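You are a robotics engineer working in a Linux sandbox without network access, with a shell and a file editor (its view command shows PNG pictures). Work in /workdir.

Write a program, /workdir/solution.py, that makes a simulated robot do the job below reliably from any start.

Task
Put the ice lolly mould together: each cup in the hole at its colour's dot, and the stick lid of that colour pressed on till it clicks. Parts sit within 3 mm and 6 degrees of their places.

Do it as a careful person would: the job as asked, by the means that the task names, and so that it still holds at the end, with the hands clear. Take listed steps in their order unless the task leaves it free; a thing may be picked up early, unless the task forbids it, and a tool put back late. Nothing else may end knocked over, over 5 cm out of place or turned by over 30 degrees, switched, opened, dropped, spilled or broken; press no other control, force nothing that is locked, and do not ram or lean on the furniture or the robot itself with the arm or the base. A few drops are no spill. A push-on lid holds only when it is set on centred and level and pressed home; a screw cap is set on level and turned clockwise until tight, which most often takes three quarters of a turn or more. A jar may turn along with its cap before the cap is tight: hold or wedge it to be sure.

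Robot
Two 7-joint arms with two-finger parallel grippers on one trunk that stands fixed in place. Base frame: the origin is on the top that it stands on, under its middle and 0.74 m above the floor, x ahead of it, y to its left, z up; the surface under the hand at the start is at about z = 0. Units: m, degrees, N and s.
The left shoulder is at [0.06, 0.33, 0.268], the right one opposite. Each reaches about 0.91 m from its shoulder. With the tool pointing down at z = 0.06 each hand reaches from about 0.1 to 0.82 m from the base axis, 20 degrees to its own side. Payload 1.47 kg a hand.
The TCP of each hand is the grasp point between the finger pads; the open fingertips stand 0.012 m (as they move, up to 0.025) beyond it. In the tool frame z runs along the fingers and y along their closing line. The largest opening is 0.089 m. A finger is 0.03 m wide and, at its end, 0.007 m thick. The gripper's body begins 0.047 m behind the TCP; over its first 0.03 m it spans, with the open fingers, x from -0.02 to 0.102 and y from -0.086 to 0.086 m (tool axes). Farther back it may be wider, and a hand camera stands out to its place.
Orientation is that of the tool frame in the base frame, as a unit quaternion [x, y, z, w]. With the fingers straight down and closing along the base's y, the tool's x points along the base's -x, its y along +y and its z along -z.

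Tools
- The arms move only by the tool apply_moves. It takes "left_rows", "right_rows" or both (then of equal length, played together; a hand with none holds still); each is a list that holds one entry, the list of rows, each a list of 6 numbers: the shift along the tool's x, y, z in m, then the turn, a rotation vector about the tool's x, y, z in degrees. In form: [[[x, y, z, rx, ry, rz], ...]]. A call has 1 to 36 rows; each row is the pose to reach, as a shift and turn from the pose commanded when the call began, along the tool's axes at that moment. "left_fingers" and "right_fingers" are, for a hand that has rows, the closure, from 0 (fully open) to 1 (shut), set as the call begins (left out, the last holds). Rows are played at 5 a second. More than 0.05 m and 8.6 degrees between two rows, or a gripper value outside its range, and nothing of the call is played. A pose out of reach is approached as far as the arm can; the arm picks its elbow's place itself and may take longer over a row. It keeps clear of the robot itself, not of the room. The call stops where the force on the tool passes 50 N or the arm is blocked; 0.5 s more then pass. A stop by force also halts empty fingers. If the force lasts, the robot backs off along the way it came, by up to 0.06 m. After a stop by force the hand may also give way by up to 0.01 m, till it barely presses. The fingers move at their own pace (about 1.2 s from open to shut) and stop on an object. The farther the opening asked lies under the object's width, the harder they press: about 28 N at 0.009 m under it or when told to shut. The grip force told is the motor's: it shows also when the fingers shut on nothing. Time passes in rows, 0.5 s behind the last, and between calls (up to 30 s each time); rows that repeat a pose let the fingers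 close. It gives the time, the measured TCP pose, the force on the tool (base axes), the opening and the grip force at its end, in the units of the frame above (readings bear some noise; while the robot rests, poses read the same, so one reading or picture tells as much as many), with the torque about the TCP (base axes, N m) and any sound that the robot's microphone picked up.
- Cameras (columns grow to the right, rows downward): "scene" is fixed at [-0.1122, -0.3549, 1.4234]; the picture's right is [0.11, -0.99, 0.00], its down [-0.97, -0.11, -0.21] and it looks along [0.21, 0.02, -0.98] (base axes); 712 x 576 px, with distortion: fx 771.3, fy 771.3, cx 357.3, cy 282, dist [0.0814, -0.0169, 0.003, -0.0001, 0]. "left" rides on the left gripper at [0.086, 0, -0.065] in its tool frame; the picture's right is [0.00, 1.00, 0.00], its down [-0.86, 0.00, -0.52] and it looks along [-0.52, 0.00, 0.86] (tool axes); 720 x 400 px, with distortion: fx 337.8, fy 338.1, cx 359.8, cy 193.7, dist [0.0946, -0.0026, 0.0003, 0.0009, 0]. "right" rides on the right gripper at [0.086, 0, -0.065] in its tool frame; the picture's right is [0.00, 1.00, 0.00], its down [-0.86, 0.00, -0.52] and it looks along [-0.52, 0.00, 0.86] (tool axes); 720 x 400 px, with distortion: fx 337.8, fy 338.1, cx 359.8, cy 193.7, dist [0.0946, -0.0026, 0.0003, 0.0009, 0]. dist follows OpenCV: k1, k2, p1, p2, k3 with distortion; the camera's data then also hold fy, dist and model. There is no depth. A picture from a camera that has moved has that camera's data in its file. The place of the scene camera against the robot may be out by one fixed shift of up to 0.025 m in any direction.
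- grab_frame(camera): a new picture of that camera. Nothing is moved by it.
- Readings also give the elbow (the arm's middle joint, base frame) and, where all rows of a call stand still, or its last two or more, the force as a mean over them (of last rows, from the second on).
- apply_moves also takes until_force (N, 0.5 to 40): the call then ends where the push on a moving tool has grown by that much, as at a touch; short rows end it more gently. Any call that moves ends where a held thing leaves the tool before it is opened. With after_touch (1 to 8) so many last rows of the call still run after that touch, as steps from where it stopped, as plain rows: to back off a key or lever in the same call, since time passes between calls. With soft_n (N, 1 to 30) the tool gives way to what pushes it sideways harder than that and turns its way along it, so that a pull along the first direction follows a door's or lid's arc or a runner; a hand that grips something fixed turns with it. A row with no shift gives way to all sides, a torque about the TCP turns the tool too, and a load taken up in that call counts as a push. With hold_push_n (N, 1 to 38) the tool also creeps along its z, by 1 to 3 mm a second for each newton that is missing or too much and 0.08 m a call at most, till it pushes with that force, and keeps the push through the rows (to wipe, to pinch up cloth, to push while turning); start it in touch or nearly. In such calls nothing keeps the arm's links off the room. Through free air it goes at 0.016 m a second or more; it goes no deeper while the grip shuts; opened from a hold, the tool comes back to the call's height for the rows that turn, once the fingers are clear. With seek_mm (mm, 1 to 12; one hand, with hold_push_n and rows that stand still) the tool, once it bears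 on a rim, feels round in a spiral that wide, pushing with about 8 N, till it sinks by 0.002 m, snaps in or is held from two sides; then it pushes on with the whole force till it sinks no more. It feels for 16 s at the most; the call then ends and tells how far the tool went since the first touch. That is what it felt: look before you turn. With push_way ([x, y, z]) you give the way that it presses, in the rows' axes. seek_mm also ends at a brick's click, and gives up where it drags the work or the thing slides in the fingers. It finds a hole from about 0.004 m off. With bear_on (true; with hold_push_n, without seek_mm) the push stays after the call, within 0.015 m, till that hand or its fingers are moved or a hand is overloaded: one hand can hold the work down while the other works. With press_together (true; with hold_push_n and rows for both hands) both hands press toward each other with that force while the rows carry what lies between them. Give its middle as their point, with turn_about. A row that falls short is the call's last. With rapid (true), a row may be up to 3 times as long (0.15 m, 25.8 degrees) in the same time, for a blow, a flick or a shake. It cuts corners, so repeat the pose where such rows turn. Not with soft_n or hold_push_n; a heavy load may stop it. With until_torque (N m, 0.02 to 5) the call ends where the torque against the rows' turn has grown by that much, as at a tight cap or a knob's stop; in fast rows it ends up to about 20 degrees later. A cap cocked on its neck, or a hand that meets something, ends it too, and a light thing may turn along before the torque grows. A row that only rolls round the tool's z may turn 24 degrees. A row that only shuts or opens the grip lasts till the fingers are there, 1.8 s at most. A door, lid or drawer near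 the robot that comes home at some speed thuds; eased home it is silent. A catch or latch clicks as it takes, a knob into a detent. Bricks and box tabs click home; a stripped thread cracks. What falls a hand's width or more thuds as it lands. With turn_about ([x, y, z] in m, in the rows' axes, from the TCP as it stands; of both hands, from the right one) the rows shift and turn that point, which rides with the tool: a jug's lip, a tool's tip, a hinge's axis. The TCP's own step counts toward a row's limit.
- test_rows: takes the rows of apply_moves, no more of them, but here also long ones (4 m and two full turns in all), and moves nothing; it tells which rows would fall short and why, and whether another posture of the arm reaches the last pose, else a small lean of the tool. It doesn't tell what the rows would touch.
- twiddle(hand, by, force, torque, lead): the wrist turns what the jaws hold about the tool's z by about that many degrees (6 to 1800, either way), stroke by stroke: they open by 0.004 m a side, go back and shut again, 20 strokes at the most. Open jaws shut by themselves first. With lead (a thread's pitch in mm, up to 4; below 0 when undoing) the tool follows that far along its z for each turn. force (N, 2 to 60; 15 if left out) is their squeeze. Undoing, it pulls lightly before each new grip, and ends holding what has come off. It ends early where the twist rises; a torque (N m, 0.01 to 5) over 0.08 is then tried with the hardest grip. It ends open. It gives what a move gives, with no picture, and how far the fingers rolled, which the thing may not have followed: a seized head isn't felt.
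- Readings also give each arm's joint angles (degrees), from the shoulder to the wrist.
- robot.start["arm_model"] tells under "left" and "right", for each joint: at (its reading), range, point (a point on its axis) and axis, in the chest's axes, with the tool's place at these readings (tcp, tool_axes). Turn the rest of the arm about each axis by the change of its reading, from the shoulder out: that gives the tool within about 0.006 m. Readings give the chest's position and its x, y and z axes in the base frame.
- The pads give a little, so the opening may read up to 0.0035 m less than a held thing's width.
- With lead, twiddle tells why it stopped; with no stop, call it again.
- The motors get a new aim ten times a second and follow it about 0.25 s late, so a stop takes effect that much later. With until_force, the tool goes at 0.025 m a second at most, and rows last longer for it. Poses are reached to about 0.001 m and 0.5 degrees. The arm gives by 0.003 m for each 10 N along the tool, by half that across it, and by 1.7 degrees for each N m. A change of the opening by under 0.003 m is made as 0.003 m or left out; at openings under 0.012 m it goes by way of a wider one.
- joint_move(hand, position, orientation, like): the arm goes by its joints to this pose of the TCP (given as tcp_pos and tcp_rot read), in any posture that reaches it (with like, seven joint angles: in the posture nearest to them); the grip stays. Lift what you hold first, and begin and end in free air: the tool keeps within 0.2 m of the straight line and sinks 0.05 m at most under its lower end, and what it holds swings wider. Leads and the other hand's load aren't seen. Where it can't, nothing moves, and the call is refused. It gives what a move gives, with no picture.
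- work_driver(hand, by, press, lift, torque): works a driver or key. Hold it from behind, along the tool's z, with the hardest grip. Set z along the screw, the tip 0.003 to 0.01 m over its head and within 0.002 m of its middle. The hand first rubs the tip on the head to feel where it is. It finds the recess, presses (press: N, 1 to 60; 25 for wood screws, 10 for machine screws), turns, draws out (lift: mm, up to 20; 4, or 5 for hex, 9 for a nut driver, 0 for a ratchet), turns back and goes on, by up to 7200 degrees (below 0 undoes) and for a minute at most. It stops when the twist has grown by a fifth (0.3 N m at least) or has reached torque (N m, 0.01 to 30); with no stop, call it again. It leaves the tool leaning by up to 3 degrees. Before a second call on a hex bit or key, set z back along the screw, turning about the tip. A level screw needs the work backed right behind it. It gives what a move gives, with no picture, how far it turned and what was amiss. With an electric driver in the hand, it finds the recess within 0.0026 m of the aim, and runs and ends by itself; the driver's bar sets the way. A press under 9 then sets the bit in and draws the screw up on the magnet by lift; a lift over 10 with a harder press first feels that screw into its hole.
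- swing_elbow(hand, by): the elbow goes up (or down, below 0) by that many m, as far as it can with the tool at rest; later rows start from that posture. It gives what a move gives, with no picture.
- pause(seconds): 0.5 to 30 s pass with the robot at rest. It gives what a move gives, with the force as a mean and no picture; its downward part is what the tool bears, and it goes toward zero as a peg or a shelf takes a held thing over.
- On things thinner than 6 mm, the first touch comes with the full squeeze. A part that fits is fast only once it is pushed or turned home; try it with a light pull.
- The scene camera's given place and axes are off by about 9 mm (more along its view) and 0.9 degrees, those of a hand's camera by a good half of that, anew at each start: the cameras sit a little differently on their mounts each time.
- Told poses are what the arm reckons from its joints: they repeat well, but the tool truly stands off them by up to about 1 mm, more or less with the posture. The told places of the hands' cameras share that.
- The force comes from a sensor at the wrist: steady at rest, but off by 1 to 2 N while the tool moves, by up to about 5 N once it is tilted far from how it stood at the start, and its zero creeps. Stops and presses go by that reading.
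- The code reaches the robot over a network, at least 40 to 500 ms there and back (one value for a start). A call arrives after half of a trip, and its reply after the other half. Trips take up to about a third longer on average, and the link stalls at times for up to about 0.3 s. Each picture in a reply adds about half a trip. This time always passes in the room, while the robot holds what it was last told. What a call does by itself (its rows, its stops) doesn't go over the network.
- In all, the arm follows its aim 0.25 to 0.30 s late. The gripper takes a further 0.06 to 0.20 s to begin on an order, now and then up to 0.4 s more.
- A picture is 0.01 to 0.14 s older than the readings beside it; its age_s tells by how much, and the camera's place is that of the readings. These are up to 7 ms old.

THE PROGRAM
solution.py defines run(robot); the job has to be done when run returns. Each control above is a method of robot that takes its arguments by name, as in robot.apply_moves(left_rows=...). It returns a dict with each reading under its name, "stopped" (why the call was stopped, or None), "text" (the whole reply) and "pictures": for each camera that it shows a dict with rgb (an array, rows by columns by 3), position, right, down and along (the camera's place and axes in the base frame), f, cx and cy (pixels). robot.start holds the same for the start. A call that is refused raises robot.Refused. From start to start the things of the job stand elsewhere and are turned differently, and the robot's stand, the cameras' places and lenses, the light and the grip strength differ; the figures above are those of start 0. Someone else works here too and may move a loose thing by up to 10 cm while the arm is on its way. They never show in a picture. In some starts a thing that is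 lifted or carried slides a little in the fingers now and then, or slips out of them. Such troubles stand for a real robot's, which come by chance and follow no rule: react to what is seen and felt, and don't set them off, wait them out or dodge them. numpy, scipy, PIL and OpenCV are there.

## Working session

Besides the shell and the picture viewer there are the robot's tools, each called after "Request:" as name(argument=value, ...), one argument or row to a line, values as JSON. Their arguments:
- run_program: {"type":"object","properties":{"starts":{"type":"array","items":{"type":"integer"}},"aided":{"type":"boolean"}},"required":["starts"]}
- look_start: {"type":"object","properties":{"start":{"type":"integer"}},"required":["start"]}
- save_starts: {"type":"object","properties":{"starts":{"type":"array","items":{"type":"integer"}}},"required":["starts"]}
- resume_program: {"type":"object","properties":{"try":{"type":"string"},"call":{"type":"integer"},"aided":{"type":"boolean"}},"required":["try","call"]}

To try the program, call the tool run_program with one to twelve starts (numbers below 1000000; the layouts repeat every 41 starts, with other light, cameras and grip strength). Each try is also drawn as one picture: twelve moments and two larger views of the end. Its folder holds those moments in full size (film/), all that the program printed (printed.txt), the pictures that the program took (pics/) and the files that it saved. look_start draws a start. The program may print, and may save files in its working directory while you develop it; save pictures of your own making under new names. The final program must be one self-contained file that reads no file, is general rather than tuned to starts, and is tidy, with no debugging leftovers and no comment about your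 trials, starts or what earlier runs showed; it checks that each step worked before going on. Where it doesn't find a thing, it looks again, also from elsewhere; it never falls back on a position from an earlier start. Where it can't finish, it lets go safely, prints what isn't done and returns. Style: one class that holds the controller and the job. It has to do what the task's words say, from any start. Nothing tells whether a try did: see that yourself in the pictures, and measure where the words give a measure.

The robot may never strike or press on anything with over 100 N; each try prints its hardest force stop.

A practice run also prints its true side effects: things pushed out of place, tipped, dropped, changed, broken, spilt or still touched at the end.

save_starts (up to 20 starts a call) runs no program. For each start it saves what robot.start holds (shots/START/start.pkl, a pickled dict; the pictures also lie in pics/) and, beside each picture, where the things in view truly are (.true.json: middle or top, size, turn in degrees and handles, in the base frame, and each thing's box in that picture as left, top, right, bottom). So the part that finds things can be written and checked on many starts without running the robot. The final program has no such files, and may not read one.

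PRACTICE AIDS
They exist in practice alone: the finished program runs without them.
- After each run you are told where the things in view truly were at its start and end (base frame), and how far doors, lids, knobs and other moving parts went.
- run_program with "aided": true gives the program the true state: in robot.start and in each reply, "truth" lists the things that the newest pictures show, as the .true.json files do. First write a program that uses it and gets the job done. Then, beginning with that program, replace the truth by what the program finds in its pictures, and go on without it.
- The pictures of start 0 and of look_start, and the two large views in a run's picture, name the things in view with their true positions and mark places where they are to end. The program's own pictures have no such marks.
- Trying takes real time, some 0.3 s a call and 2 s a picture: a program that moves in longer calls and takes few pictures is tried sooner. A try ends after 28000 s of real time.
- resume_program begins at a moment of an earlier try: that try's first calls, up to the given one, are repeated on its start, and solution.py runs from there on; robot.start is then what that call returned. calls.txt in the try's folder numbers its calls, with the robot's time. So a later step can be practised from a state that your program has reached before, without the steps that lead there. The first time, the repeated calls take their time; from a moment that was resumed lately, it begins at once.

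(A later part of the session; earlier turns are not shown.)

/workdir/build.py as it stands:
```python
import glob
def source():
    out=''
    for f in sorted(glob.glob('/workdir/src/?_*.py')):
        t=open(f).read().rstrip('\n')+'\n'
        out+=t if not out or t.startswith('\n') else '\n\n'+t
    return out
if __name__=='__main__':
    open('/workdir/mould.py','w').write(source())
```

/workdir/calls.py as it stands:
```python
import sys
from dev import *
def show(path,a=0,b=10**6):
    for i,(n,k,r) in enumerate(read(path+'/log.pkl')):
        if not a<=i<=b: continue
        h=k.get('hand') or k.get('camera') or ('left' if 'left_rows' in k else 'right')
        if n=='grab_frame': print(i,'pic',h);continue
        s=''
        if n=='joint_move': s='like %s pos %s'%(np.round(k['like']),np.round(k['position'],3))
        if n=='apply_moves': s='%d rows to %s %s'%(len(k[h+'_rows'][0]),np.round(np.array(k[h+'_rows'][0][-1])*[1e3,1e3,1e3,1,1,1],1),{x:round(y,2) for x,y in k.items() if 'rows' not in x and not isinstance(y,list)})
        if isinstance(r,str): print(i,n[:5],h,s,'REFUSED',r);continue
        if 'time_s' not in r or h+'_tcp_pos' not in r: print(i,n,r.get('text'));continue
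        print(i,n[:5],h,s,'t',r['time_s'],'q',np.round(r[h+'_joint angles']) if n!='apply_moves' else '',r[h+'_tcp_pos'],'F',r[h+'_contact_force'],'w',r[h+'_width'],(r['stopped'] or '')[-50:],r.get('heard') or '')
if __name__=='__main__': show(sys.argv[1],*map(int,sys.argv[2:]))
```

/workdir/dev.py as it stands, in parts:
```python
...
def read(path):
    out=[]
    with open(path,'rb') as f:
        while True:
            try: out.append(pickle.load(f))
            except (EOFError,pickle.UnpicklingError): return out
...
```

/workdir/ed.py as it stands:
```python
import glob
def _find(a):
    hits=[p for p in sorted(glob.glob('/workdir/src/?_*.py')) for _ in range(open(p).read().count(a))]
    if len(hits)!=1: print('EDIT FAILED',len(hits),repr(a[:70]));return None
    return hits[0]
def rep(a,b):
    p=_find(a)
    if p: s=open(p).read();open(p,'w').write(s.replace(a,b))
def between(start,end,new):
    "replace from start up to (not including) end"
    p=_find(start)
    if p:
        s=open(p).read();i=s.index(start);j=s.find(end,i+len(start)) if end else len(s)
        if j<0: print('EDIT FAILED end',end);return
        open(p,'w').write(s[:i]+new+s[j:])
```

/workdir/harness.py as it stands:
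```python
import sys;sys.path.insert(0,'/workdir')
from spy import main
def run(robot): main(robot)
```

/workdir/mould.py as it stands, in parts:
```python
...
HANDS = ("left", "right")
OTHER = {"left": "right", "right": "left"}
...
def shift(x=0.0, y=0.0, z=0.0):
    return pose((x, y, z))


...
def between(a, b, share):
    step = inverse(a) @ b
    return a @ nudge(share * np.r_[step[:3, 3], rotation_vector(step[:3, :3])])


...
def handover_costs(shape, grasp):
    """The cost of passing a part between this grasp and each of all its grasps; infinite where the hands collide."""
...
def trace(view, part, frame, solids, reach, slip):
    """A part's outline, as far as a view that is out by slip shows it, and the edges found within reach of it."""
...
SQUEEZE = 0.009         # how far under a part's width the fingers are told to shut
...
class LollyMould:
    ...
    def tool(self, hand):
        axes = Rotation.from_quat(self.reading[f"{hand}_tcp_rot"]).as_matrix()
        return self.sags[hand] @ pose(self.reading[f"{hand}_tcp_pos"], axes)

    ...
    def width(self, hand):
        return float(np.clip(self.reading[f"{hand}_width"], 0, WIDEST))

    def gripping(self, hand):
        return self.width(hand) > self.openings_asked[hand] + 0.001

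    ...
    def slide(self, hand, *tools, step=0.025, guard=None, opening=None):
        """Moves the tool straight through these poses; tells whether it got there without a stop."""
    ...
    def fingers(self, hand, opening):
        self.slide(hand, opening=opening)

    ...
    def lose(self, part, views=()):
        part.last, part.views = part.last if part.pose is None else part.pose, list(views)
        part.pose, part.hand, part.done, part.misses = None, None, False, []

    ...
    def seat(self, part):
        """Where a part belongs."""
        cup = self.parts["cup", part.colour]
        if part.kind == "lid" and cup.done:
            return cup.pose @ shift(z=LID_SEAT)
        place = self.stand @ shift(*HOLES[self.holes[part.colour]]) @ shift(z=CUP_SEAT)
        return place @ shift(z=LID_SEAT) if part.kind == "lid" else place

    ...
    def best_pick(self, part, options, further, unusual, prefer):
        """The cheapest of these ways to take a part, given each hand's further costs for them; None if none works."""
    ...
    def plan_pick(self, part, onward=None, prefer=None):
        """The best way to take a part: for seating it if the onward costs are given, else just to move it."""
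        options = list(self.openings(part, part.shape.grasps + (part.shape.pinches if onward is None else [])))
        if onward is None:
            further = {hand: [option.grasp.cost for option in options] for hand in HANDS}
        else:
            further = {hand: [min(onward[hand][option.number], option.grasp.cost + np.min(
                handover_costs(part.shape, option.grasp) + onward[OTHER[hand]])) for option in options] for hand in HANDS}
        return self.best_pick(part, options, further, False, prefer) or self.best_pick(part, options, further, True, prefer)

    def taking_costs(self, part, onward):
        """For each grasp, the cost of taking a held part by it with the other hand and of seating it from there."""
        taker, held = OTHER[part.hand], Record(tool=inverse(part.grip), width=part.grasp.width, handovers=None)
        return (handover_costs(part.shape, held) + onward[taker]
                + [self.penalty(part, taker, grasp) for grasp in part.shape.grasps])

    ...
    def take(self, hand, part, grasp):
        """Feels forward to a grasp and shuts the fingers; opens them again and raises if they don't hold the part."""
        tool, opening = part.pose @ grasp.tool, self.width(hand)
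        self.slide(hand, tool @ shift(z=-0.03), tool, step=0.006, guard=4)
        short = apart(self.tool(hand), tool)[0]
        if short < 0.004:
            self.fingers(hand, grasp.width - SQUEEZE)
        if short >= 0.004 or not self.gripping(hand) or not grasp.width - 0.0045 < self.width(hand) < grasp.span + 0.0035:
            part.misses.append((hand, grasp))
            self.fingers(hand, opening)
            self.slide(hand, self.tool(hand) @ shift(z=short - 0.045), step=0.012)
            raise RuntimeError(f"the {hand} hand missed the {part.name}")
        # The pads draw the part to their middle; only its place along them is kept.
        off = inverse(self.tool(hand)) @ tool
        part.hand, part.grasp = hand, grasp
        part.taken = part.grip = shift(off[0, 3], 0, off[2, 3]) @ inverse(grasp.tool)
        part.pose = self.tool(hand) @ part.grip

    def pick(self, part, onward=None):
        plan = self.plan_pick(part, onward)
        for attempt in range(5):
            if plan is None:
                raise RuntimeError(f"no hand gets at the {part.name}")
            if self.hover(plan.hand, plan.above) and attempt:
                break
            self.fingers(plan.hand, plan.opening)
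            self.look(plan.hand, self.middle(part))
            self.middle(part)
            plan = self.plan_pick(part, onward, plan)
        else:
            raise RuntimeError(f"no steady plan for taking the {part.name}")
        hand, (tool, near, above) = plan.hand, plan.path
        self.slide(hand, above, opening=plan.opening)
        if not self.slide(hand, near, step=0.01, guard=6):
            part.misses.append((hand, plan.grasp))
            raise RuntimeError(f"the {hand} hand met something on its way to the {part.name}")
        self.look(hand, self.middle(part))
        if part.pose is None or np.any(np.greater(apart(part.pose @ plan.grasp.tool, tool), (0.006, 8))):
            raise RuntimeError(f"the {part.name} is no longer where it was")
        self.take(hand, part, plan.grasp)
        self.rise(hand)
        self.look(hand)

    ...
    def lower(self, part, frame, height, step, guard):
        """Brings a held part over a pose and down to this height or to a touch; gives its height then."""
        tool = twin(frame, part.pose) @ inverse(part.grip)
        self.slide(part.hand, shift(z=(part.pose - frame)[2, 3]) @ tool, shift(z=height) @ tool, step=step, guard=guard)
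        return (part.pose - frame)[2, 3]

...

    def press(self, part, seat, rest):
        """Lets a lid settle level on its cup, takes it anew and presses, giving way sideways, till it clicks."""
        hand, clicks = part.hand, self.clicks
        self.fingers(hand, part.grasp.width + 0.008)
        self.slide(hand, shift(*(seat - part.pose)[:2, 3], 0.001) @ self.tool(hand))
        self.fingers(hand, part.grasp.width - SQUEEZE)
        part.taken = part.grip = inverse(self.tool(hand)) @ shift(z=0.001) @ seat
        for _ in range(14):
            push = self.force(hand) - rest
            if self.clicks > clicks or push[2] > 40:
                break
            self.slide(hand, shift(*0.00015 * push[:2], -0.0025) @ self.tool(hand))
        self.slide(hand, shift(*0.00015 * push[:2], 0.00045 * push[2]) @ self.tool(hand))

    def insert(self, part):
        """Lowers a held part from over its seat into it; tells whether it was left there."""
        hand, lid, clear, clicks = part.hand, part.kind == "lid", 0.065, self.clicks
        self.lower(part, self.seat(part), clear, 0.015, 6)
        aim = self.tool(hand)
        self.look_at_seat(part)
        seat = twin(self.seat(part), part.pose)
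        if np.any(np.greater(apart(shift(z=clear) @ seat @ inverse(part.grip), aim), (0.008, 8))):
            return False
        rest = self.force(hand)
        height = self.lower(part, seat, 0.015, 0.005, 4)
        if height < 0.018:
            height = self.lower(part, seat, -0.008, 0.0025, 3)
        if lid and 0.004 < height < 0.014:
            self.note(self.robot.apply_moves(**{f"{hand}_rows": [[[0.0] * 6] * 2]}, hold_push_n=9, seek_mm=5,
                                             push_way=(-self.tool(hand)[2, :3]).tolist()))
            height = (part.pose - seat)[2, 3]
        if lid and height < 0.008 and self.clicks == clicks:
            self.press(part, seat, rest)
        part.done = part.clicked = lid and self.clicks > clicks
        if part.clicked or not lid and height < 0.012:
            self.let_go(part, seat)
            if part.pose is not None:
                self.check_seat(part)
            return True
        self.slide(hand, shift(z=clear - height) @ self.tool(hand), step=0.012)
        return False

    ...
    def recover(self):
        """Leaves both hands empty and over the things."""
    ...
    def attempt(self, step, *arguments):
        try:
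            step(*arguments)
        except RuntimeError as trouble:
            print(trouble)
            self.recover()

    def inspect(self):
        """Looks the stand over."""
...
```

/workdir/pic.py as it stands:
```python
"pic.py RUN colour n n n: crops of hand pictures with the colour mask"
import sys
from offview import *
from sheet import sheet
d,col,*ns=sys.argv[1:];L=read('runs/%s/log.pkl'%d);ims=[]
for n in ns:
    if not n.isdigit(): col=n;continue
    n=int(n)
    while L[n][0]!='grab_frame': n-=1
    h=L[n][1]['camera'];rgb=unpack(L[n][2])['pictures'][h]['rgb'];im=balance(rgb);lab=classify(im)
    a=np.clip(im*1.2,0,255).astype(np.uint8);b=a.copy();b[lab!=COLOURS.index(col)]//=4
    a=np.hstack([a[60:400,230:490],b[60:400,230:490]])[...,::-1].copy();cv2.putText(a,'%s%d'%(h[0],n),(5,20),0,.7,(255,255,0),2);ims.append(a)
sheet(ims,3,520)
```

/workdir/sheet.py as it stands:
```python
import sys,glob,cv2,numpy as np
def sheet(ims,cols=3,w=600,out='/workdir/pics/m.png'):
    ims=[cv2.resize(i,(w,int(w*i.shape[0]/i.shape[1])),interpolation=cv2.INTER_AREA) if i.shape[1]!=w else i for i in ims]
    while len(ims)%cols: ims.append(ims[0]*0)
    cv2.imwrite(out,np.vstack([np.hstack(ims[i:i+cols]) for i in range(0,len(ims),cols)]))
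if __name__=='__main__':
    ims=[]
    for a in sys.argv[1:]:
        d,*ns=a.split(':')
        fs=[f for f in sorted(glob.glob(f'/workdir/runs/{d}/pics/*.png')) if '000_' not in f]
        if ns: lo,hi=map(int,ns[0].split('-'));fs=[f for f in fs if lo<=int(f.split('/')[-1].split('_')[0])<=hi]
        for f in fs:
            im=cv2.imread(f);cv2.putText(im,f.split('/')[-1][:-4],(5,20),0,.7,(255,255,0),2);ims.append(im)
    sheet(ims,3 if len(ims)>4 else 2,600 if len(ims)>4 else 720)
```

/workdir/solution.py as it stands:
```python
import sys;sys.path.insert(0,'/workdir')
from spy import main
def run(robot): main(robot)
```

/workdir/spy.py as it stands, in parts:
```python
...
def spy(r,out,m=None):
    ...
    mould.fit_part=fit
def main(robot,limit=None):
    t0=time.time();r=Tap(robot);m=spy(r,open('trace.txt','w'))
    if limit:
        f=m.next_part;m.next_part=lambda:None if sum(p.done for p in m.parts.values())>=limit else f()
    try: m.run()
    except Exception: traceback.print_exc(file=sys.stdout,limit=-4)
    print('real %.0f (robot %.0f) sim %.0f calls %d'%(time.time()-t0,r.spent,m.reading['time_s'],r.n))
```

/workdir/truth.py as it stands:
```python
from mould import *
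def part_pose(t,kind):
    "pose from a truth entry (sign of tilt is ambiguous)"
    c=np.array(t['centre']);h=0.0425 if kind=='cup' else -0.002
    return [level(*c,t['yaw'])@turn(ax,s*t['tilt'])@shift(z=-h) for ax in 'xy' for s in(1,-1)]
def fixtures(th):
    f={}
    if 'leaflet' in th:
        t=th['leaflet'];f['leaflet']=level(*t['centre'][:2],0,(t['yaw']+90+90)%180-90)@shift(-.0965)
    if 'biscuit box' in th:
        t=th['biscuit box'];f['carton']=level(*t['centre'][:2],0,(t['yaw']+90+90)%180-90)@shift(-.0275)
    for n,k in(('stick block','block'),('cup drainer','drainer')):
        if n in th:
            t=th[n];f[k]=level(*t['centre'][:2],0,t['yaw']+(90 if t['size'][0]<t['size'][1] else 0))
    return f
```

```bash
cd /workdir && python calls.py runs/020_start18 | grep -E "measured|force|blocked" | grep -v until_force | cut -c1-250 | head -5;  python - <<'E'
from dev import *
L=read('runs/020_start18/log.pkl')
for n,(name,kw,r) in enumerate(L):
    if isinstance(r,dict) and r.get('stopped') and 'until_force' not in kw: print(n,name,r['stopped'],r['left_contact_force'],r['right_contact_force'])
E
python pic.py 020_start18 yellow 122 167 225; sed -n 84,90p runs/020_start18/trace.txt; sed -n 110,118p runs/020_start18/trace.txt
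```

```text
376 apply right 2 rows to [0. 0. 0. 0. 0. 0.] {'hold_push_n': 9, 'seek_mm': 5} t 648.5 q  [0.246, 0.0634, 0.1432] F [-0.3, -0.8, 1.1] w 0.012  stop); the commanded pose is now the measured one 
376 apply_moves stopped in row 2 (right hand): the force on the tool passed its limit at 50 N (the readings are from after the stop); the commanded pose is now the measured one [0.3, -2.1, 0.0] [-0.3, -0.8, 1.1]
 160  286     track_load green cup same n63 0.91 off [0.6 0.5] ry0 e[ 0.3 -0.3  0.7] t0/0 y-0
 160  286    look_at_seat green cup stand [-0.3  0.1]
 161  289    lower green cup 0.015 0.005 -> 0.0147 
 162  291    lower green cup -0.008 0.003 -> 0.0007 STOP
 167  297     lose yellow cup
 167  297    let_go green cup True e[-0.5  0.2 -0.5] t0/0 y0
 167  297  work_on purple cup
 218  380     track_load purple cup same n53 0.86 off [0.1 1. ] ry-0 e[-0.1 -0.4  0.4] t0/0 y0
 218  380    look_at_seat purple cup stand [-0.  -0.3]
 219  384    lower purple cup 0.015 0.005 -> 0.0150 
 220  386    lower purple cup -0.008 0.003 -> 0.0001 STOP
 225  392     lose yellow cup
 225  392    let_go purple cup True e[-0.4 -0.3 -0.5] t0/0 y1
 225  392  work_on orange cup
 225  392   plan_pick orange cup right neck @15 o0.044 c1.3 e[-0.   0.4 -1.8] t0/0 y0
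 225  392   plan_pick orange cup right neck @15 o0.044 c1.3 e[-0.   0.4 -1.8] t0/0 y0
```

View /workdir/pics/m.png

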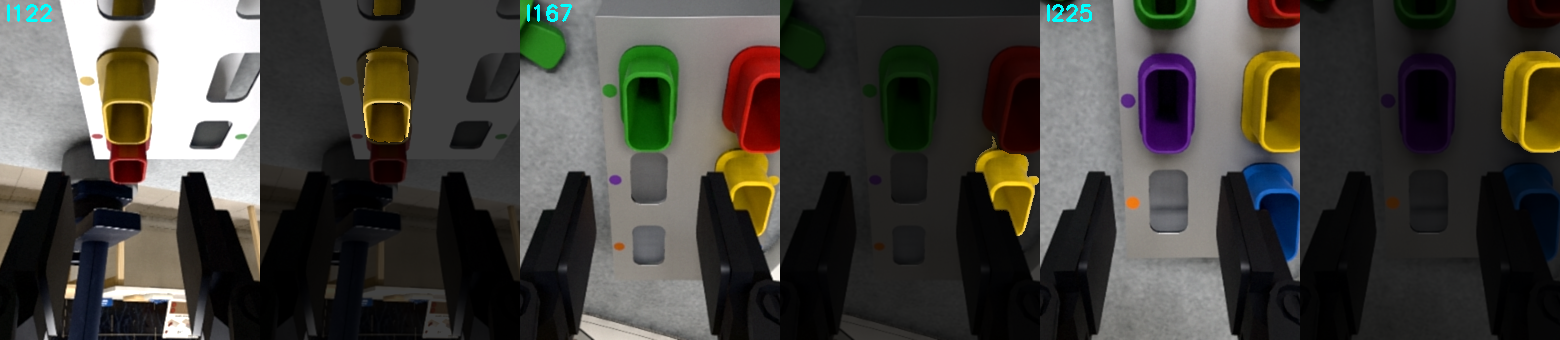

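```bash
cd /workdir && awk '$1>=366 && $1<=392' runs/020_start18/trace.txt | cut -c1-150; python calls.py runs/020_start18 373 390 | cut -c1-230; python - <<'E'
from dev import *
import glob
for d in sorted(glob.glob('runs/01[78]_*')+glob.glob('runs/02*')):
    L=read(d+'/log.pkl');T={}
    tr=open(d+'/trace.txt').read().split('\n') if os.path.exists(d+'/trace.txt') else []
    for n,(name,kw,r) in enumerate(L):
        if 'seek_mm' in kw:
            h='left' if 'left_rows' in kw else 'right'
            prev=[l for l in tr if l.split()[:1]==[str(n-1)]][-1].split('->')[-1]
            e=[l for l in tr if l.split()[:1] in ([str(n-3)],) and 'track_load' in l]
            line=[l for l in r['text'].split('\n') if 'seek' in l or 'felt' in l or 'sank' in l or 'touch' in l]
            print(d[5:],n,prev,'dt %.0f'%(r['time_s']-L[n-1][2]['time_s']),(np.array(r[h+'_tcp_pos'])-L[n-1][2][h+'_tcp_pos'])*1e3,r.get('heard'),bool(r['stopped']),' '.join(line)[:130])
E
```

```text
 368  624   track_load yellow lid same n64 0.72 off [-0.3  1. ] ry0 e[-0.2  1.3  1.8] t1/1 y0
 371  628    track_load yellow lid SLID n62 0.82 off [-2.1  4.8] ry-0 e[-1.1 -1.2 -1.6] t1/1 y0
 371  628   look_at_seat yellow lid stand [-0.6 -0.4] cup n82 0.69 e[ 0.1 -0.3 -0.6] t0/0 y1
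 371  628   insert yellow lid
 372  633    lower yellow lid 0.065 0.015 -> 0.0654 
 373  633     track_load yellow lid SLID n38 0.67 off [0.  3.9] ry-4 e[-1.9 -0.4 -0.8] t4/1 y-0
 373  633    look_at_seat yellow lid stand [-0.6 -0.4] cup n44 0.59 e[ 0.1 -0.3 -0.6] t0/0 y1
 374  636    lower yellow lid 0.015 0.005 -> 0.0143 
 375  638    lower yellow lid -0.008 0.003 -> 0.0085 STOP
 385  658    press yellow lid clicks 2 F[1. 3. 2.] e[ 0.4  0.5 -0.1] t1/0 y1
 388  661    let_go yellow lid True e[ 1.2  0.7 -0.1] t0/0 y1
 388  661  work_on red lid
 388  661   plan_pick red lid left skirt @3 o0.072 c2.1 e[-0.2 -0.4 -0.5] t108/108 y-0
 388  661   plan_pick red lid left skirt @3 o0.072 c2.1 e[-0.2 -0.4 -0.5] t108/108 y-0
373 pic right
374 apply right 13 rows to [-2.6  0.9 51.3 -0.1  3.8 -0.1] {'until_force': 4} t 636.5 q  [0.2499, 0.0676, 0.1512] F [0.5, -0.4, -0.4] w 0.012  
375 apply right 11 rows to [-1.4  0.2 22.2  0.1  0.  -0.1] {'until_force': 3} t 638.2 q  [0.2501, 0.0678, 0.1454] F [0.5, -0.7, 0.4] w 0.012 es on the row's line, as far along as the tool got 
376 apply right 2 rows to [0. 0. 0. 0. 0. 0.] {'hold_push_n': 9, 'seek_mm': 5} t 648.5 q  [0.246, 0.0634, 0.1432] F [-0.3, -0.8, 1.1] w 0.012  stop); the commanded pose is now the measured one 
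377 apply right 2 rows to [0. 0. 0. 0. 0. 0.] {'right_fingers': 0.78} t 649.9 q  [0.2461, 0.0635, 0.1432] F [0.3, -0.3, -0.5] w 0.02  
378 apply right 2 rows to [ 5.3 -1.9 -0.7  0.   0.   0. ] {} t 650.9 q  [0.2499, 0.0674, 0.1439] F [0.3, -0.5, -0.4] w 0.02  
379 apply right 2 rows to [0. 0. 0. 0. 0. 0.] {'right_fingers': 0.97} t 652.5 q  [0.2499, 0.0674, 0.1438] F [0.3, -0.4, -0.3] w 0.012  
380 apply right 2 rows to [-0.2 -0.   2.5  0.   0.   0. ] {} t 653.5 q  [0.2501, 0.0679, 0.1437] F [0.2, -1.0, 3.1] w 0.012  
381 apply right 2 rows to [-0.3  0.   2.5  0.   0.   0. ] {} t 654.5 q  [0.2502, 0.0684, 0.1438] F [-0.3, -2.2, 8.4] w 0.012  
382 apply right 2 rows to [-0.4  0.2  2.5  0.   0.   0. ] {} t 655.4 q  [0.2503, 0.0687, 0.1437] F [-1.0, -3.7, 12.2] w 0.012  
383 apply right 2 rows to [-0.6  0.3  2.5  0.   0.   0. ] {} t 656.4 q  [0.2503, 0.0689, 0.1435] F [-1.3, -4.0, 16.6] w 0.012  
384 apply right 2 rows to [-0.7  0.4  2.5  0.   0.   0. ] {} t 657.4 q  [0.2503, 0.0687, 0.1427] F [-1.8, -6.2, 19.5] w 0.012  snap
385 apply right 2 rows to [-0.1  0.7 -9.   0.   0.   0. ] {} t 658.4 q  [0.2489, 0.0667, 0.1428] F [1.4, 2.2, 1.8] w 0.012  
386 apply right 2 rows to [0. 0. 0. 0. 0. 0.] {'right_fingers': 0.73} t 659.8 q  [0.2482, 0.0654, 0.1399] F [0.7, -0.4, -0.3] w 0.024  
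387 apply right 5 rows to [  0.   0. -40.   0.   0.   0.] {} t 661.4 q  [0.2461, 0.0643, 0.1802] F [0.9, -0.5, -0.5] w 0.024  
388 pic right
389 joint right like [ 28.  -9.   5. 122.  -2.  61.  33.] pos [ 0.443 -0.089  0.265] t 665.1 q [ 28.  -9.   5. 123.  -2.  60.  33.] [0.4426, -0.0885, 0.265] F [0.7, -0.4, -0.8] w 0.024  
390 joint right like [ -3. -14.   3. 113.  -1.  70.  22.] pos [ 0.51  -0.332  0.353] t 666.6 q [ -2. -14.   3. 113.  -2.  70.  22.] [0.5098, -0.3316, 0.3529] F [0.7, -0.3, -0.4] w 0.024  
017_start0 370  0.0041 STOP dt 17 [ 2.1  0.8 -0.4] None False the right tool went since the first touch: [0.0018, 0.0007, 0.0001]
017_start1 329  0.0060 STOP dt 17 [-1.6 -2.6 -3.4] None False the right tool went since the first touch: [-0.0015, -0.0028, -0.0005]
017_start3 464  0.0041 STOP dt 18 [-0.6 -1.7 -0.6] None False the right tool went since the first touch: [-0.0006, -0.0016, -0.0002]
017_start3 584  0.0060 STOP dt 18 [ 0.4  0.8 -3.5] None False the left tool went since the first touch: [0.0003, 0.0011, -0.0002]
018_start17 458  0.0052 STOP dt 17 [-0.4  0.  -1.6] None False the right tool went since the first touch: [-0.0003, -0.0003, -0.0004]
018_start2 333  0.0068 STOP dt 17 [-0.7  0.1 -0.4] None False the left tool went since the first touch: [-0.001, 0.0004, 0.0007]
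018_start2 366  0.0053 STOP dt 17 [ 2.2 -2.2 -2.3] None False the right tool went since the first touch: [0.0012, -0.0025, -0.0002]
018_start20 399  0.0042 STOP dt 17 [ 0.  -1.7 -0.5] None False the left tool went since the first touch: [-0.0001, -0.0006, -0.0002]
018_start27 489  0.0041 STOP dt 17 [-1.   3.4 -1.9] None False the left tool went since the first touch: [-0.0007, 0.0035, -0.0007]
018_start31 418  0.0059 STOP dt 17 [-2.1  2.8 -1.6] None False the right tool went since the first touch: [-0.0024, 0.0019, -0.0009]
020_start14 359  0.0062 STOP dt 17 [ 0.8  0.4 -2.4] None False the right tool went since the first touch: [0.0006, 0.0005, -0.0014]
020_start18 376  0.0085 STOP dt 10 [-4.1 -4.4 -2.2] None True the right tool went since the first touch: [-0.0046, -0.0049, -0.0024]
020_start2 232  0.0044 STOP dt 8 [ 0.1 -2.1 -1.5] snap True the right tool went since the first touch: [0.0002, -0.0024, -0.0006] stopped in row 2 (right hand): it sank and bears again, or i
020_start2 273  0.0065 STOP dt 17 [-5.9  1.3 -0.3] None False the left tool went since the first touch: [-0.0063, 0.0018, 0.0]
020_start32 288  0.0043 STOP dt 17 [ 2.  -2.9 -1.3] None False the right tool went since the first touch: [0.0019, -0.0033, -0.0007]
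020_start32 401  0.0045 STOP dt 17 [-0.7 -6.  -0.1] None False the right tool went since the first touch: [-0.0007, -0.0058, 0.0002]
020_start32 457  0.0043 STOP dt 6 [-2.6  1.3 -0.9] snap True the right tool went since the first touch: [-0.0025, 0.0009, 0.0002] stopped in row 2 (right hand): it sank and bears again, or is
020_start5 466  0.0051 STOP dt 17 [-1.4  3.  -2.6] None False the left tool went since the first touch: [-0.0016, 0.0028, -0.0014]
020_start5 515  0.0050 STOP dt 17 [-3.8 -2.  -1.3] None False the left tool went since the first touch: [-0.0045, -0.0012, -0.0008]
020_start5 567  0.0041 STOP dt 17 [-0.4  3.1 -2.4] None False the left tool went since the first touch: [-0.0007, 0.004, -0.001]
```

```bash
cd /workdir && cat > /tmp/e6.py <<'E'
from ed import *
rep('''hold_push_n=9, seek_mm=5,''','''hold_push_n=9, seek_mm=3,''')
rep('''        part.done = part.clicked = lid and self.clicks > clicks
        if part.clicked or not lid and height < 0.012:
''','''        part.clicked = lid and self.clicks > clicks
        part.done = part.clicked or not lid and abs(height) < 0.0025 and self.gripping(hand)
        if part.clicked or not lid and height < 0.012:
''')
rep('''            if plan is None:
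                raise RuntimeError(f"no hand gets at the {part.name}")
''','''            if plan is None:
                self.lose(part)
                raise RuntimeError(f"no hand gets at the {part.name}")
''')
rep('''        try:
            step(*arguments)
        except RuntimeError as trouble:
            print(trouble)
            self.recover()
''','''        """Does a step; if anything goes wrong in it, says so and frees the hands."""
        for action in (lambda: step(*arguments), self.recover, self.recover):
            try:
                return action()
            except Exception as trouble:
                self.report(trouble)
''')
E
PYTHONPATH=. python /tmp/e6.py; grep -n "print(" src/*.py
```

```text
src/g_job.py:187:                    print(trouble)
src/g_job.py:239:                    print(trouble)
src/g_job.py:295:        print("Not done: " + ", ".join(undone) if undone else "The mould is put together.")
```

```bash
cd /workdir && cat > /tmp/e7.py <<'E'
from ed import *
rep('''                self.report(trouble)''','''                print(trouble)''')
between('''        if onward is None:
            further''','''    def taking_costs''','''        further = {hand: [option.grasp.cost for option in options] for hand in HANDS}
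        for hand, (k, option) in product(HANDS, enumerate(options) if onward else ()):
            passed = np.min(handover_costs(part.shape, option.grasp) + onward[OTHER[hand]])
            further[hand][k] = min(onward[hand][option.number], option.grasp.cost + passed)
        return (self.best_pick(part, options, further, False, prefer)
                or self.best_pick(part, options, further, True, prefer))

''')
rep('''        if short >= 0.004 or not self.gripping(hand) or not grasp.width - 0.0045 < self.width(hand) < grasp.span + 0.0035:
''','''        if not (short < 0.004 and self.gripping(hand) and grasp.width - 0.0045 < self.width(hand) < grasp.span + 0.0035):
''')
E
PYTHONPATH=. python /tmp/e7.py; cat >> spy.py <<'E'
def _print(*a):
    if isinstance(a[0],Exception) and not isinstance(a[0],RuntimeError): print('BUG',''.join(traceback.format_exception(a[0])[-4:]))
    else: print(*a)
mould.print=_print
E
python build.py; awk 'length>120{print FILENAME":"FNR": "length}' mould.py; timeout 300 python offplan.py 4 2>&1 | tail -3
```

```text
mould.py:1697: 121
4 13s orange cup r:neck@15 c2.1 | 
```

```bash
cd /workdir && cat > /tmp/e8.py <<'E'
from ed import *
between('''        if short < 0.004:
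            self.fingers(hand, grasp.width - SQUEEZE)''','''            part.misses.append((hand, grasp))
            self.fingers(hand, opening)''','''        if short < 0.004:
            self.fingers(hand, grasp.width - SQUEEZE)
        fitting = grasp.width - 0.0045 < self.width(hand) < grasp.span + 0.0035
        if not (short < 0.004 and fitting and self.gripping(hand)):
''')
E
PYTHONPATH=. python /tmp/e8.py; python build.py; awk 'length>120{print FILENAME":"FNR": "length}' mould.py; cp mould.py solution.py
```

```text
(no output)
```

Request:
run_program(
  starts=[127,129,130,132,133,134],
)

```text
start 127: the program ran to its end; ended at 831 s after 465 calls; force stops 0; side effects: none; picture: runs/021_start127/film.png
truly, at the start (base frame, m): lolly stand middle [0.204, 0.052, 0.033], turned -136.0 degrees; red lolly cup middle [0.389, 0.311, 0.048], turned -66.0 degrees; yellow lolly cup middle [0.291, 0.362, 0.048], turned -66.0 degrees; blue lolly cup middle [0.41, 0.473, 0.043], turned -177.0 degrees; green lolly cup middle [0.453, 0.339, 0.048], turned -66.0 degrees; purple lolly cup middle [0.355, 0.39, 0.048], turned -66.0 degrees; orange lolly cup middle [0.179, 0.272, 0.043], turned -100.0 degrees; red stick lid middle [0.445, -0.14, 0.054], turned -89.0 degrees; yellow stick lid middle [0.377, -0.227, 0.054], turned -89.0 degrees; blue stick lid middle [0.248, -0.328, 0.02], turned -120.0 degrees; green stick lid middle [0.202, -0.231, 0.02], turned 72.0 degrees; purple stick lid middle [0.447, -0.226, 0.054], turned -89.0 degrees; orange stick lid middle [0.376, -0.101, 0.054], turned 172.0 degrees; cup drainer middle [0.372, 0.35, 0.012], turned -66.0 degrees; leaflet middle [0.639, -0.006, 0.133], turned -84.0 degrees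; stick block middle [0.376, -0.184, 0.028], turned -89.0 degrees
truly, at the end (base frame, m): lolly stand middle [0.204, 0.052, 0.033], turned -136.0 degrees; red lolly cup middle [0.275, 0.079, 0.054], turned -134.0 degrees; yellow lolly cup middle [0.225, 0.031, 0.054], turned -136.0 degrees; blue lolly cup middle [0.177, -0.016, 0.054], turned -135.0 degrees; green lolly cup middle [0.23, 0.123, 0.054], turned 44.0 degrees; purple lolly cup middle [0.183, 0.076, 0.054], turned 44.0 degrees; orange lolly cup middle [0.134, 0.029, 0.054], turned -136.0 degrees; red stick lid middle [0.275, 0.079, 0.087], turned -135.0 degrees; yellow stick lid middle [0.225, 0.031, 0.087], turned 44.0 degrees; blue stick lid middle [0.177, -0.016, 0.087], turned 45.0 degrees; green stick lid middle [0.23, 0.123, 0.087], turned 44.0 degrees; purple stick lid middle [0.183, 0.076, 0.087], turned 43.0 degrees; orange stick lid middle [0.134, 0.029, 0.087], turned -136.0 degrees
the green lid has slid in the fingers
The mould is put together.

start 129: the program ran to its end; ended at 887 s after 461 calls; force stops 1, the hardest at 56 N; side effects: none; picture: runs/021_start129/film.png
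truly, at the start (base frame, m): lolly stand middle [0.204, -0.06, 0.033], turned 68.0 degrees; red lolly cup middle [0.38, 0.212, 0.048], turned -104.0 degrees; yellow lolly cup middle [0.332, 0.312, 0.048], turned -104.0 degrees; blue lolly cup middle [0.468, 0.279, 0.048], turned -104.0 degrees; green lolly cup middle [0.477, 0.092, 0.043], turned -100.0 degrees; purple lolly cup middle [0.4, 0.295, 0.048], turned -104.0 degrees; orange lolly cup middle [0.211, 0.156, 0.043], turned 131.0 degrees; red stick lid middle [0.47, -0.237, 0.052], turned 8.0 degrees; yellow stick lid middle [0.334, -0.49, 0.02], turned -22.0 degrees; blue stick lid middle [0.287, -0.369, 0.054], turned 164.0 degrees; green stick lid middle [0.287, -0.241, 0.054], turned -91.0 degrees; purple stick lid middle [0.426, -0.329, 0.054], turned -91.0 degrees; orange stick lid middle [0.357, -0.242, 0.054], turned -91.0 degrees; stick block middle [0.356, -0.285, 0.028], turned -91.0 degrees; leaflet middle [0.624, -0.06, 0.133], turned -90.0 degrees; cup drainer middle [0.39, 0.254, 0.012], turned -104.0 degrees
truly, at the end (base frame, m): lolly stand middle [0.205, -0.06, 0.033], turned 68.0 degrees; red lolly cup middle [0.15, -0.112, 0.054], turned 67.0 degrees; yellow lolly cup middle [0.175, -0.049, 0.054], turned -112.0 degrees; blue lolly cup middle [0.202, 0.013, 0.054], turned -112.0 degrees; green lolly cup middle [0.207, -0.134, 0.054], turned -112.0 degrees; purple lolly cup middle [0.233, -0.073, 0.054], turned -112.0 degrees; orange lolly cup middle [0.258, -0.009, 0.054], turned -112.0 degrees; red stick lid middle [0.15, -0.112, 0.087], turned -112.0 degrees; yellow stick lid middle [0.175, -0.049, 0.087], turned 68.0 degrees; green stick lid middle [0.207, -0.134, 0.087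], turned 68.0 degrees; purple stick lid middle [0.233, -0.073, 0.087], turned 68.0 degrees; orange stick lid middle [0.258, -0.009, 0.087], turned 68.0 degrees
The mould is put together.

start 130: the program ran to its end; ended at 772 s after 453 calls; force stops 0; side effects: none; picture: runs/021_start130/film.png
truly, at the start (base frame, m): lolly stand middle [0.294, -0.009, 0.033], turned -117.0 degrees; red lolly cup middle [0.336, 0.19, 0.048], turned -83.0 degrees; blue lolly cup middle [0.395, 0.284, 0.048], turned -83.0 degrees; green lolly cup middle [0.405, 0.199, 0.048], turned -83.0 degrees; purple lolly cup middle [0.325, 0.275, 0.048], turned -83.0 degrees; red stick lid middle [0.309, -0.185, 0.02], turned -123.0 degrees; yellow stick lid middle [0.331, -0.389, 0.054], turned -76.0 degrees; blue stick lid middle [0.276, -0.453, 0.052], turned 94.0 degrees; green stick lid middle [0.059, -0.129, 0.02], turned -80.0 degrees; purple stick lid middle [0.422, -0.314, 0.054], turned 171.0 degrees; orange stick lid middle [0.309, -0.306, 0.054], turned -76.0 degrees; stick block middle [0.32, -0.347, 0.028], turned -76.0 degrees; leaflet middle [0.605, 0.042, 0.133], turned -90.0 degrees; cup drainer middle [0.331, 0.233, 0.012], turned -83.0 degrees
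truly, at the end (base frame, m): lolly stand middle [0.294, -0.009, 0.033], turned -117.0 degrees; red lolly cup middle [0.352, 0.037, 0.054], turned 63.0 degrees; yellow lolly cup middle [0.321, -0.023, 0.054], turned -117.0 degrees; blue lolly cup middle [0.29, -0.084, 0.054], turned -116.0 degrees; green lolly cup middle [0.298, 0.066, 0.054], turned -117.0 degrees; purple lolly cup middle [0.266, 0.005, 0.054], turned 64.0 degrees; orange lolly cup middle [0.234, -0.054, 0.054], turned 63.0 degrees; red stick lid middle [0.352, 0.037, 0.087], turned 62.0 degrees; yellow stick lid middle [0.321, -0.023, 0.087], turned 61.0 degrees; blue stick lid middle [0.29, -0.084, 0.087], turned -116.0 degrees; green stick lid middle [0.298, 0.066, 0.087], turned 62.0 degrees; purple stick lid middle [0.266, 0.005, 0.087], turned -116.0 degrees; orange stick lid middle [0.234, -0.054, 0.087], turned 63.0 degrees
The mould is put together.

start 132: the program ran to its end; ended at 1012 s after 534 calls; force stops 0; side effects: none; picture: runs/021_start132/film.png
truly, at the start (base frame, m): lolly stand middle [0.321, 0.168, 0.033], turned 9.0 degrees; red lolly cup middle [0.29, 0.327, 0.048], turned -90.0 degrees; yellow lolly cup middle [0.262, 0.518, 0.043], turned -139.0 degrees; blue lolly cup middle [0.489, 0.418, 0.043], turned 176.0 degrees; green lolly cup middle [0.433, 0.355, 0.043], turned -27.0 degrees; purple lolly cup middle [0.29, 0.413, 0.048], turned -90.0 degrees; orange lolly cup middle [0.22, 0.327, 0.048], turned -90.0 degrees; red stick lid middle [0.395, -0.092, 0.054], turned -128.0 degrees; yellow stick lid middle [0.29, -0.193, 0.054], turned -90.0 degrees; blue stick lid middle [0.075, -0.178, 0.02], turned -20.0 degrees; green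 stick lid middle [0.236, 0.006, 0.02], turned -153.0 degrees; purple stick lid middle [0.311, -0.299, 0.02], turned -146.0 degrees; orange stick lid middle [0.372, 0.01, 0.02], turned -122.0 degrees; leaflet middle [0.587, 0.06, 0.133], turned -91.0 degrees; cup drainer middle [0.29, 0.37, 0.012], turned -90.0 degrees; stick block middle [0.29, -0.15, 0.028], turned -90.0 degrees
truly, at the end (base frame, m): lolly stand middle [0.321, 0.168, 0.033], turned 9.0 degrees; red lolly cup middle [0.249, 0.186, 0.054], turned 8.0 degrees; yellow lolly cup middle [0.315, 0.199, 0.054], turned 10.0 degrees; blue lolly cup middle [0.383, 0.21, 0.054], turned -171.0 degrees; green lolly cup middle [0.259, 0.125, 0.054], turned -171.0 degrees; purple lolly cup middle [0.325, 0.136, 0.054], turned -171.0 degrees; orange lolly cup middle [0.393, 0.148, 0.054], turned -171.0 degrees; red stick lid middle [0.249, 0.186, 0.087], turned -172.0 degrees; yellow stick lid middle [0.315, 0.199, 0.087], turned -171.0 degrees; blue stick lid middle [0.383, 0.21, 0.087], turned -170.0 degrees; green stick lid middle [0.259, 0.125, 0.087], turned -171.0 degrees; purple stick lid middle [0.325, 0.136, 0.087], turned 9.0 degrees; orange stick lid middle [0.393, 0.148, 0.087], turned -171.0 degrees
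the blue lid has slipped out of the hand
The mould is put together.

start 133: the program ran to its end; ended at 960 s after 550 calls; force stops 0; side effects: none; picture: runs/021_start133/film.png
truly, at the start (base frame, m): lolly stand middle [0.404, 0.087, 0.033], turned -66.0 degrees; red lolly cup middle [0.281, 0.273, 0.048], turned -90.0 degrees; yellow lolly cup middle [0.2, 0.419, 0.043], turned -110.0 degrees; blue lolly cup middle [0.437, 0.402, 0.043], turned -124.0 degrees; green lolly cup middle [0.489, 0.321, 0.043], turned 63.0 degrees; purple lolly cup middle [0.29, 0.437, 0.043], turned 83.0 degrees; orange lolly cup middle [0.211, 0.274, 0.048], turned -90.0 degrees; red stick lid middle [0.487, -0.153, 0.02], turned -10.0 degrees; yellow stick lid middle [0.34, -0.243, 0.054], turned -90.0 degrees; blue stick lid middle [0.093, -0.155, 0.02], turned 140.0 degrees; green stick lid middle [0.164, -0.002, 0.02], turned -137.0 degrees; purple stick lid middle [0.52, -0.288, 0.02], turned 92.0 degrees; orange stick lid middle [0.314, -0.091, 0.02], turned -103.0 degrees; cup drainer middle [0.282, 0.316, 0.012], turned -90.0 degrees; leaflet middle [0.646, 0.095, 0.133], turned -93.0 degrees; stick block middle [0.34, -0.2, 0.028], turned -90.0 degrees
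truly, at the end (base frame, m): lolly stand middle [0.404, 0.087, 0.033], turned -66.0 degrees; red lolly cup middle [0.405, 0.161, 0.054], turned -66.0 degrees; yellow lolly cup middle [0.432, 0.099, 0.054], turned 115.0 degrees; blue lolly cup middle [0.461, 0.037, 0.054], turned 114.0 degrees; green lolly cup middle [0.347, 0.136, 0.054], turned 114.0 degrees; purple lolly cup middle [0.375, 0.074, 0.054], turned 114.0 degrees; orange lolly cup middle [0.404, 0.011, 0.054], turned -66.0 degrees; red stick lid middle [0.405, 0.161, 0.087], turned 113.0 degrees; yellow stick lid middle [0.432, 0.099, 0.087], turned -66.0 degrees; blue stick lid middle [0.461, 0.037, 0.087], turned 113.0 degrees; green stick lid middle [0.347, 0.136, 0.087], turned 114.0 degrees; purple stick lid middle [0.375, 0.074, 0.087], turned -64.0 degrees; orange stick lid middle [0.404, 0.011, 0.087], turned 115.0 degrees
the blue cup has slipped out of the hand
The mould is put together.

start 134: the program ran to its end; ended at 885 s after 482 calls; force stops 0; side effects: none; picture: runs/021_start134/film.png
truly, at the start (base frame, m): lolly stand middle [0.177, 0.091, 0.033], turned -7.0 degrees; red lolly cup middle [0.379, 0.202, 0.043], turned -18.0 degrees; yellow lolly cup middle [0.171, 0.375, 0.043], turned 85.0 degrees; blue lolly cup middle [0.419, 0.427, 0.043], turned -45.0 degrees; green lolly cup middle [0.459, 0.243, 0.048], turned -99.0 degrees; purple lolly cup middle [0.206, 0.455, 0.043], turned 145.0 degrees; orange lolly cup middle [0.188, 0.241, 0.043], turned 155.0 degrees; red stick lid middle [0.442, -0.072, 0.02], turned 76.0 degrees; yellow stick lid middle [0.37, -0.362, 0.03], turned 99.0 degrees; blue stick lid middle [0.215, -0.204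, 0.054], turned 2.0 degrees; green stick lid middle [0.149, -0.091, 0.054], turned 11.0 degrees; purple stick lid middle [0.538, -0.251, 0.02], turned -51.0 degrees; orange stick lid middle [0.253, -0.063, 0.054], turned -77.0 degrees; stick block middle [0.263, -0.105, 0.028], turned -77.0 degrees; leaflet middle [0.625, 0.052, 0.133], turned -91.0 degrees; cup drainer middle [0.396, 0.296, 0.012], turned -99.0 degrees
truly, at the end (base frame, m): lolly stand middle [0.177, 0.091, 0.033], turned -8.0 degrees; red lolly cup middle [0.114, 0.13, 0.054], turned -7.0 degrees; yellow lolly cup middle [0.18, 0.123, 0.054], turned -7.0 degrees; blue lolly cup middle [0.248, 0.114, 0.054], turned -8.0 degrees; green lolly cup middle [0.106, 0.071, 0.054], turned 173.0 degrees; purple lolly cup middle [0.172, 0.062, 0.054], turned 173.0 degrees; orange lolly cup middle [0.24, 0.051, 0.054], turned 173.0 degrees; red stick lid middle [0.114, 0.13, 0.087], turned -7.0 degrees; yellow stick lid middle [0.18, 0.123, 0.087], turned -7.0 degrees; blue stick lid middle [0.248, 0.114, 0.087], turned -9.0 degrees; green stick lid middle [0.106, 0.071, 0.087], turned 172.0 degrees; purple stick lid middle [0.172, 0.062, 0.087], turned 173.0 degrees; orange stick lid middle [0.24, 0.051, 0.087], turned -7.0 degrees
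The mould is put together.
```

View /workdir/runs/021_start129/film.png

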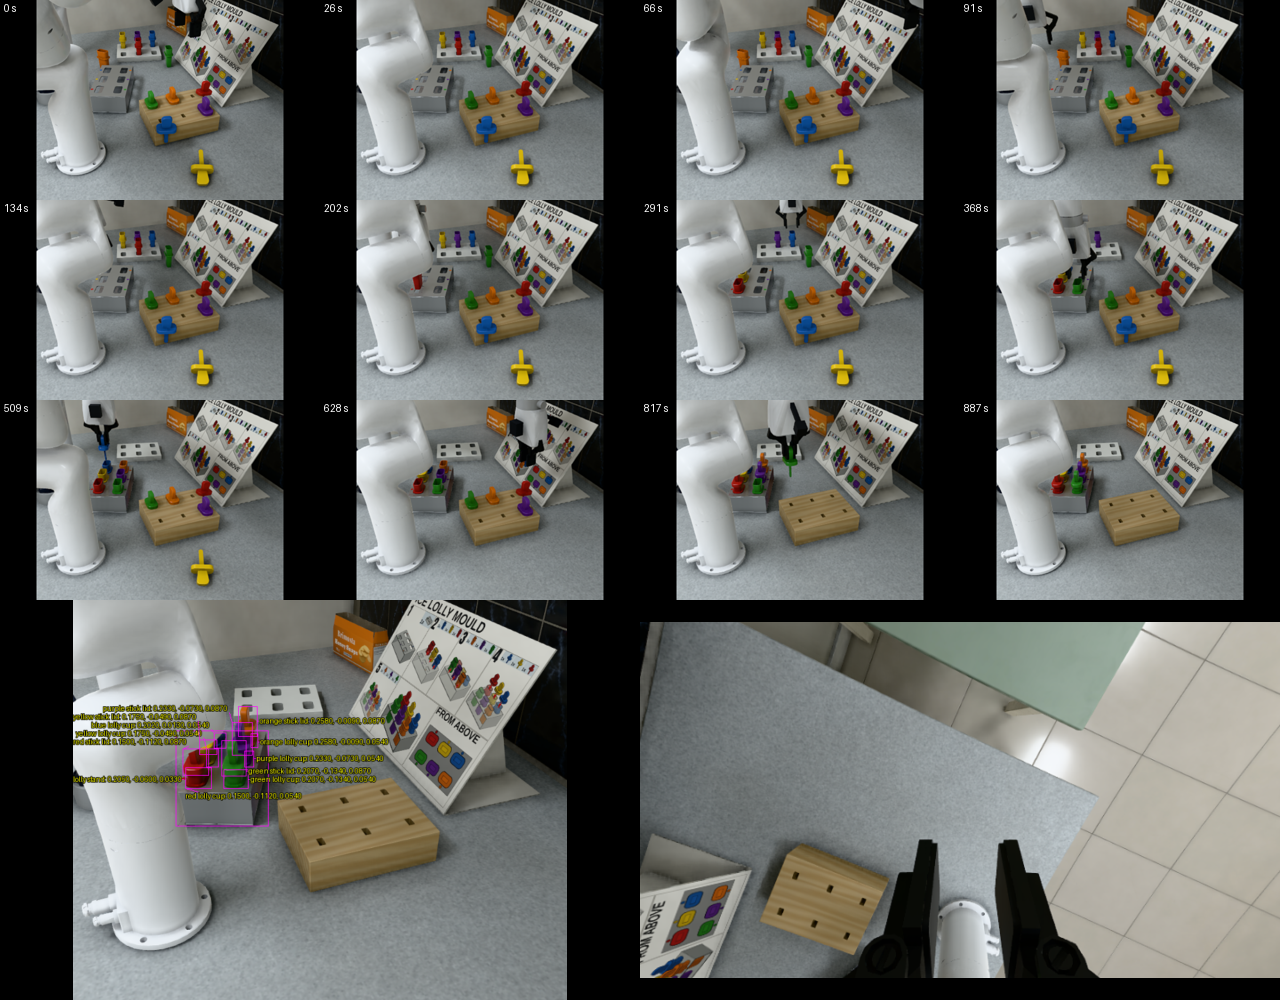

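```bash
cd /workdir && head -c 1200 runs/021_start129/calls.txt; echo; grep -n -i -E "force on|passed|limit" runs/021_start129/calls.txt | cut -c1-300; ls runs/021_start129 runs/021_start129/pics | head -20
```

```text
1 4.3 s apply_moves
2 5.8 s apply_moves
3 8.5 s joint_move
4 10.7 s joint_move
5 12.5 s joint_move
6 14.3 s joint_move
7 16.1 s joint_move
8 16.5 s grab_frame
9 19.1 s joint_move
10 19.4 s grab_frame
11 21.4 s joint_move
12 24.0 s joint_move
13 26.1 s joint_move
14 26.4 s grab_frame
15 28.2 s joint_move
16 29.7 s joint_move
17 30.0 s grab_frame
18 33.3 s joint_move
19 35.0 s joint_move
20 35.3 s grab_frame
21 37.5 s joint_move
22 40.1 s joint_move
23 40.4 s grab_frame
24 42.3 s joint_move
25 44.7 s joint_move
26 45.0 s grab_frame
27 47.7 s joint_move
28 49.2 s joint_move
29 49.6 s grab_frame
30 52.6 s joint_move
31 54.4 s joint_move
32 56.1 s joint_move
33 58.4 s joint_move
34 58.7 s grab_frame
35 60.5 s joint_move
36 63.0 s joint_move
37 63.2 s grab_frame
38 66.3 s joint_move
39 69.1 s joint_move
40 69.4 s grab_frame
41 71.6 s joint_move
42 74.0 s joint_move
43 75.6 s joint_move
44 75.9 s grab_frame
45 78.8 s joint_move
46 80.6 s joint_move
47 82.4 s joint_move
48 82.7 s grab_frame
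49 84.7 s joint_move
50 86.4 s joint_move
51 86.7 s grab_frame
52 88.5 s joint_move
53 90.6 s joint_move
54 91.0 s grab_frame
55 92.9 s joint_move
56 93.2 s grab_frame
57 95.0 s joint_move
58 95.3 s gra
runs/021_start129:
calls.txt
film
film.png
pics
printed.txt
solution.py

runs/021_start129/pics:
000_left.json
000_left.png
000_right.json
000_right.png
000_scene.json
000_scene.png
010_right.json
010_right.png
013_right.json
013_right.png
018_left.json
```

```bash
cd /workdir && ls runs/021_start129/pics | tail -4; cp runs/021_start129/pics/$(ls runs/021_start129/pics | grep png | tail -1) pics/m.png; awk '{dt=$2-p; p=$2; if (dt>8 && $4=="apply_moves") print $0, dt}' runs/021_start129/calls.txt
```

```text
500_left.json
500_left.png
507_right.json
507_right.png
437 847.5 s apply_moves 13.6
```

View /workdir/pics/m.png

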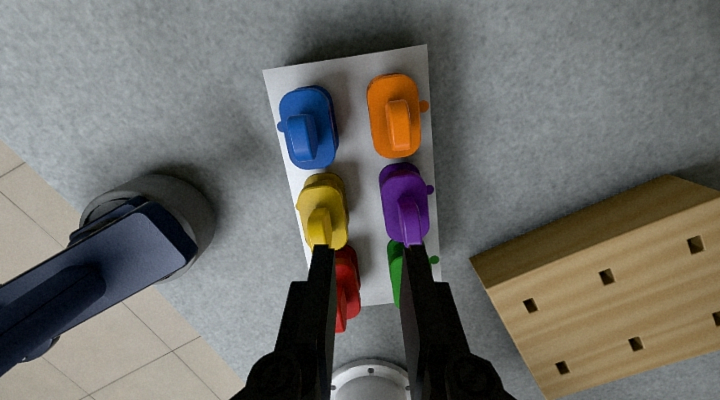

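```bash
cd /workdir && cat > /tmp/e9.py <<'E'
from ed import *
between('''        if height < 0.018:
''','''        if lid and height < 0.008 and''','''        if height < 0.018:
            height = self.feel_in(part, seat)
''')
rep('''    def press(self, part, seat, rest):''','''    def feel_in(self, part, seat):
        """Touches a part down at its seat, and a lid that stops on the cup's rim round about it; gives its height."""
        first = height = self.lower(part, seat, -0.008, 0.0025, 3)
        if part.kind == "lid" and first < 0.014:
            for x, y in ((3, 0), (-3, 0), (1.5, 2.5), (-1.5, -2.5), (-1.5, 2.5), (1.5, -2.5), (0, 0)):
                if height < max(0.0045, first - 0.003):
                    break
                self.slide(part.hand, shift(z=max(first, height) + 0.005 - height) @ self.tool(part.hand))
                height = self.lower(part, seat @ shift(0.001 * x, 0.001 * y), -0.008, 0.0025, 3)
        return height

    def press(self, part, seat, rest):''')
E
PYTHONPATH=. python /tmp/e9.py; python build.py; python - <<'E'
s=open('/workdir/spy.py').read()
s=s.replace("def main(robot,limit=None):","def main(robot,limit=None,inject=0):")
s=s.replace("    try: m.run()\n","""    if inject:
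        g=m.feel_in;rng=np.random.default_rng(int(abs(robot.start['left_tcp_pos'][0])*1e4))
        def off(p,seat):
            if p.kind=='cup': return g(p,seat)
            a=rng.uniform(0,6.28);d=inject*np.array([np.cos(a),np.sin(a)]);m.log('inject',(d*1e3).round(1))
            return g(p,seat@shift(*d))
        m.feel_in=off
    try: m.run()
""")
open('/workdir/spy.py','w').write(s)
E
sed 's/main(robot)$/main(robot,inject=0.0035)/' harness.py > solution.py; cat solution.py
```

```text
import sys;sys.path.insert(0,'/workdir')
from spy import main
def run(robot): main(robot,inject=0.0035)
```

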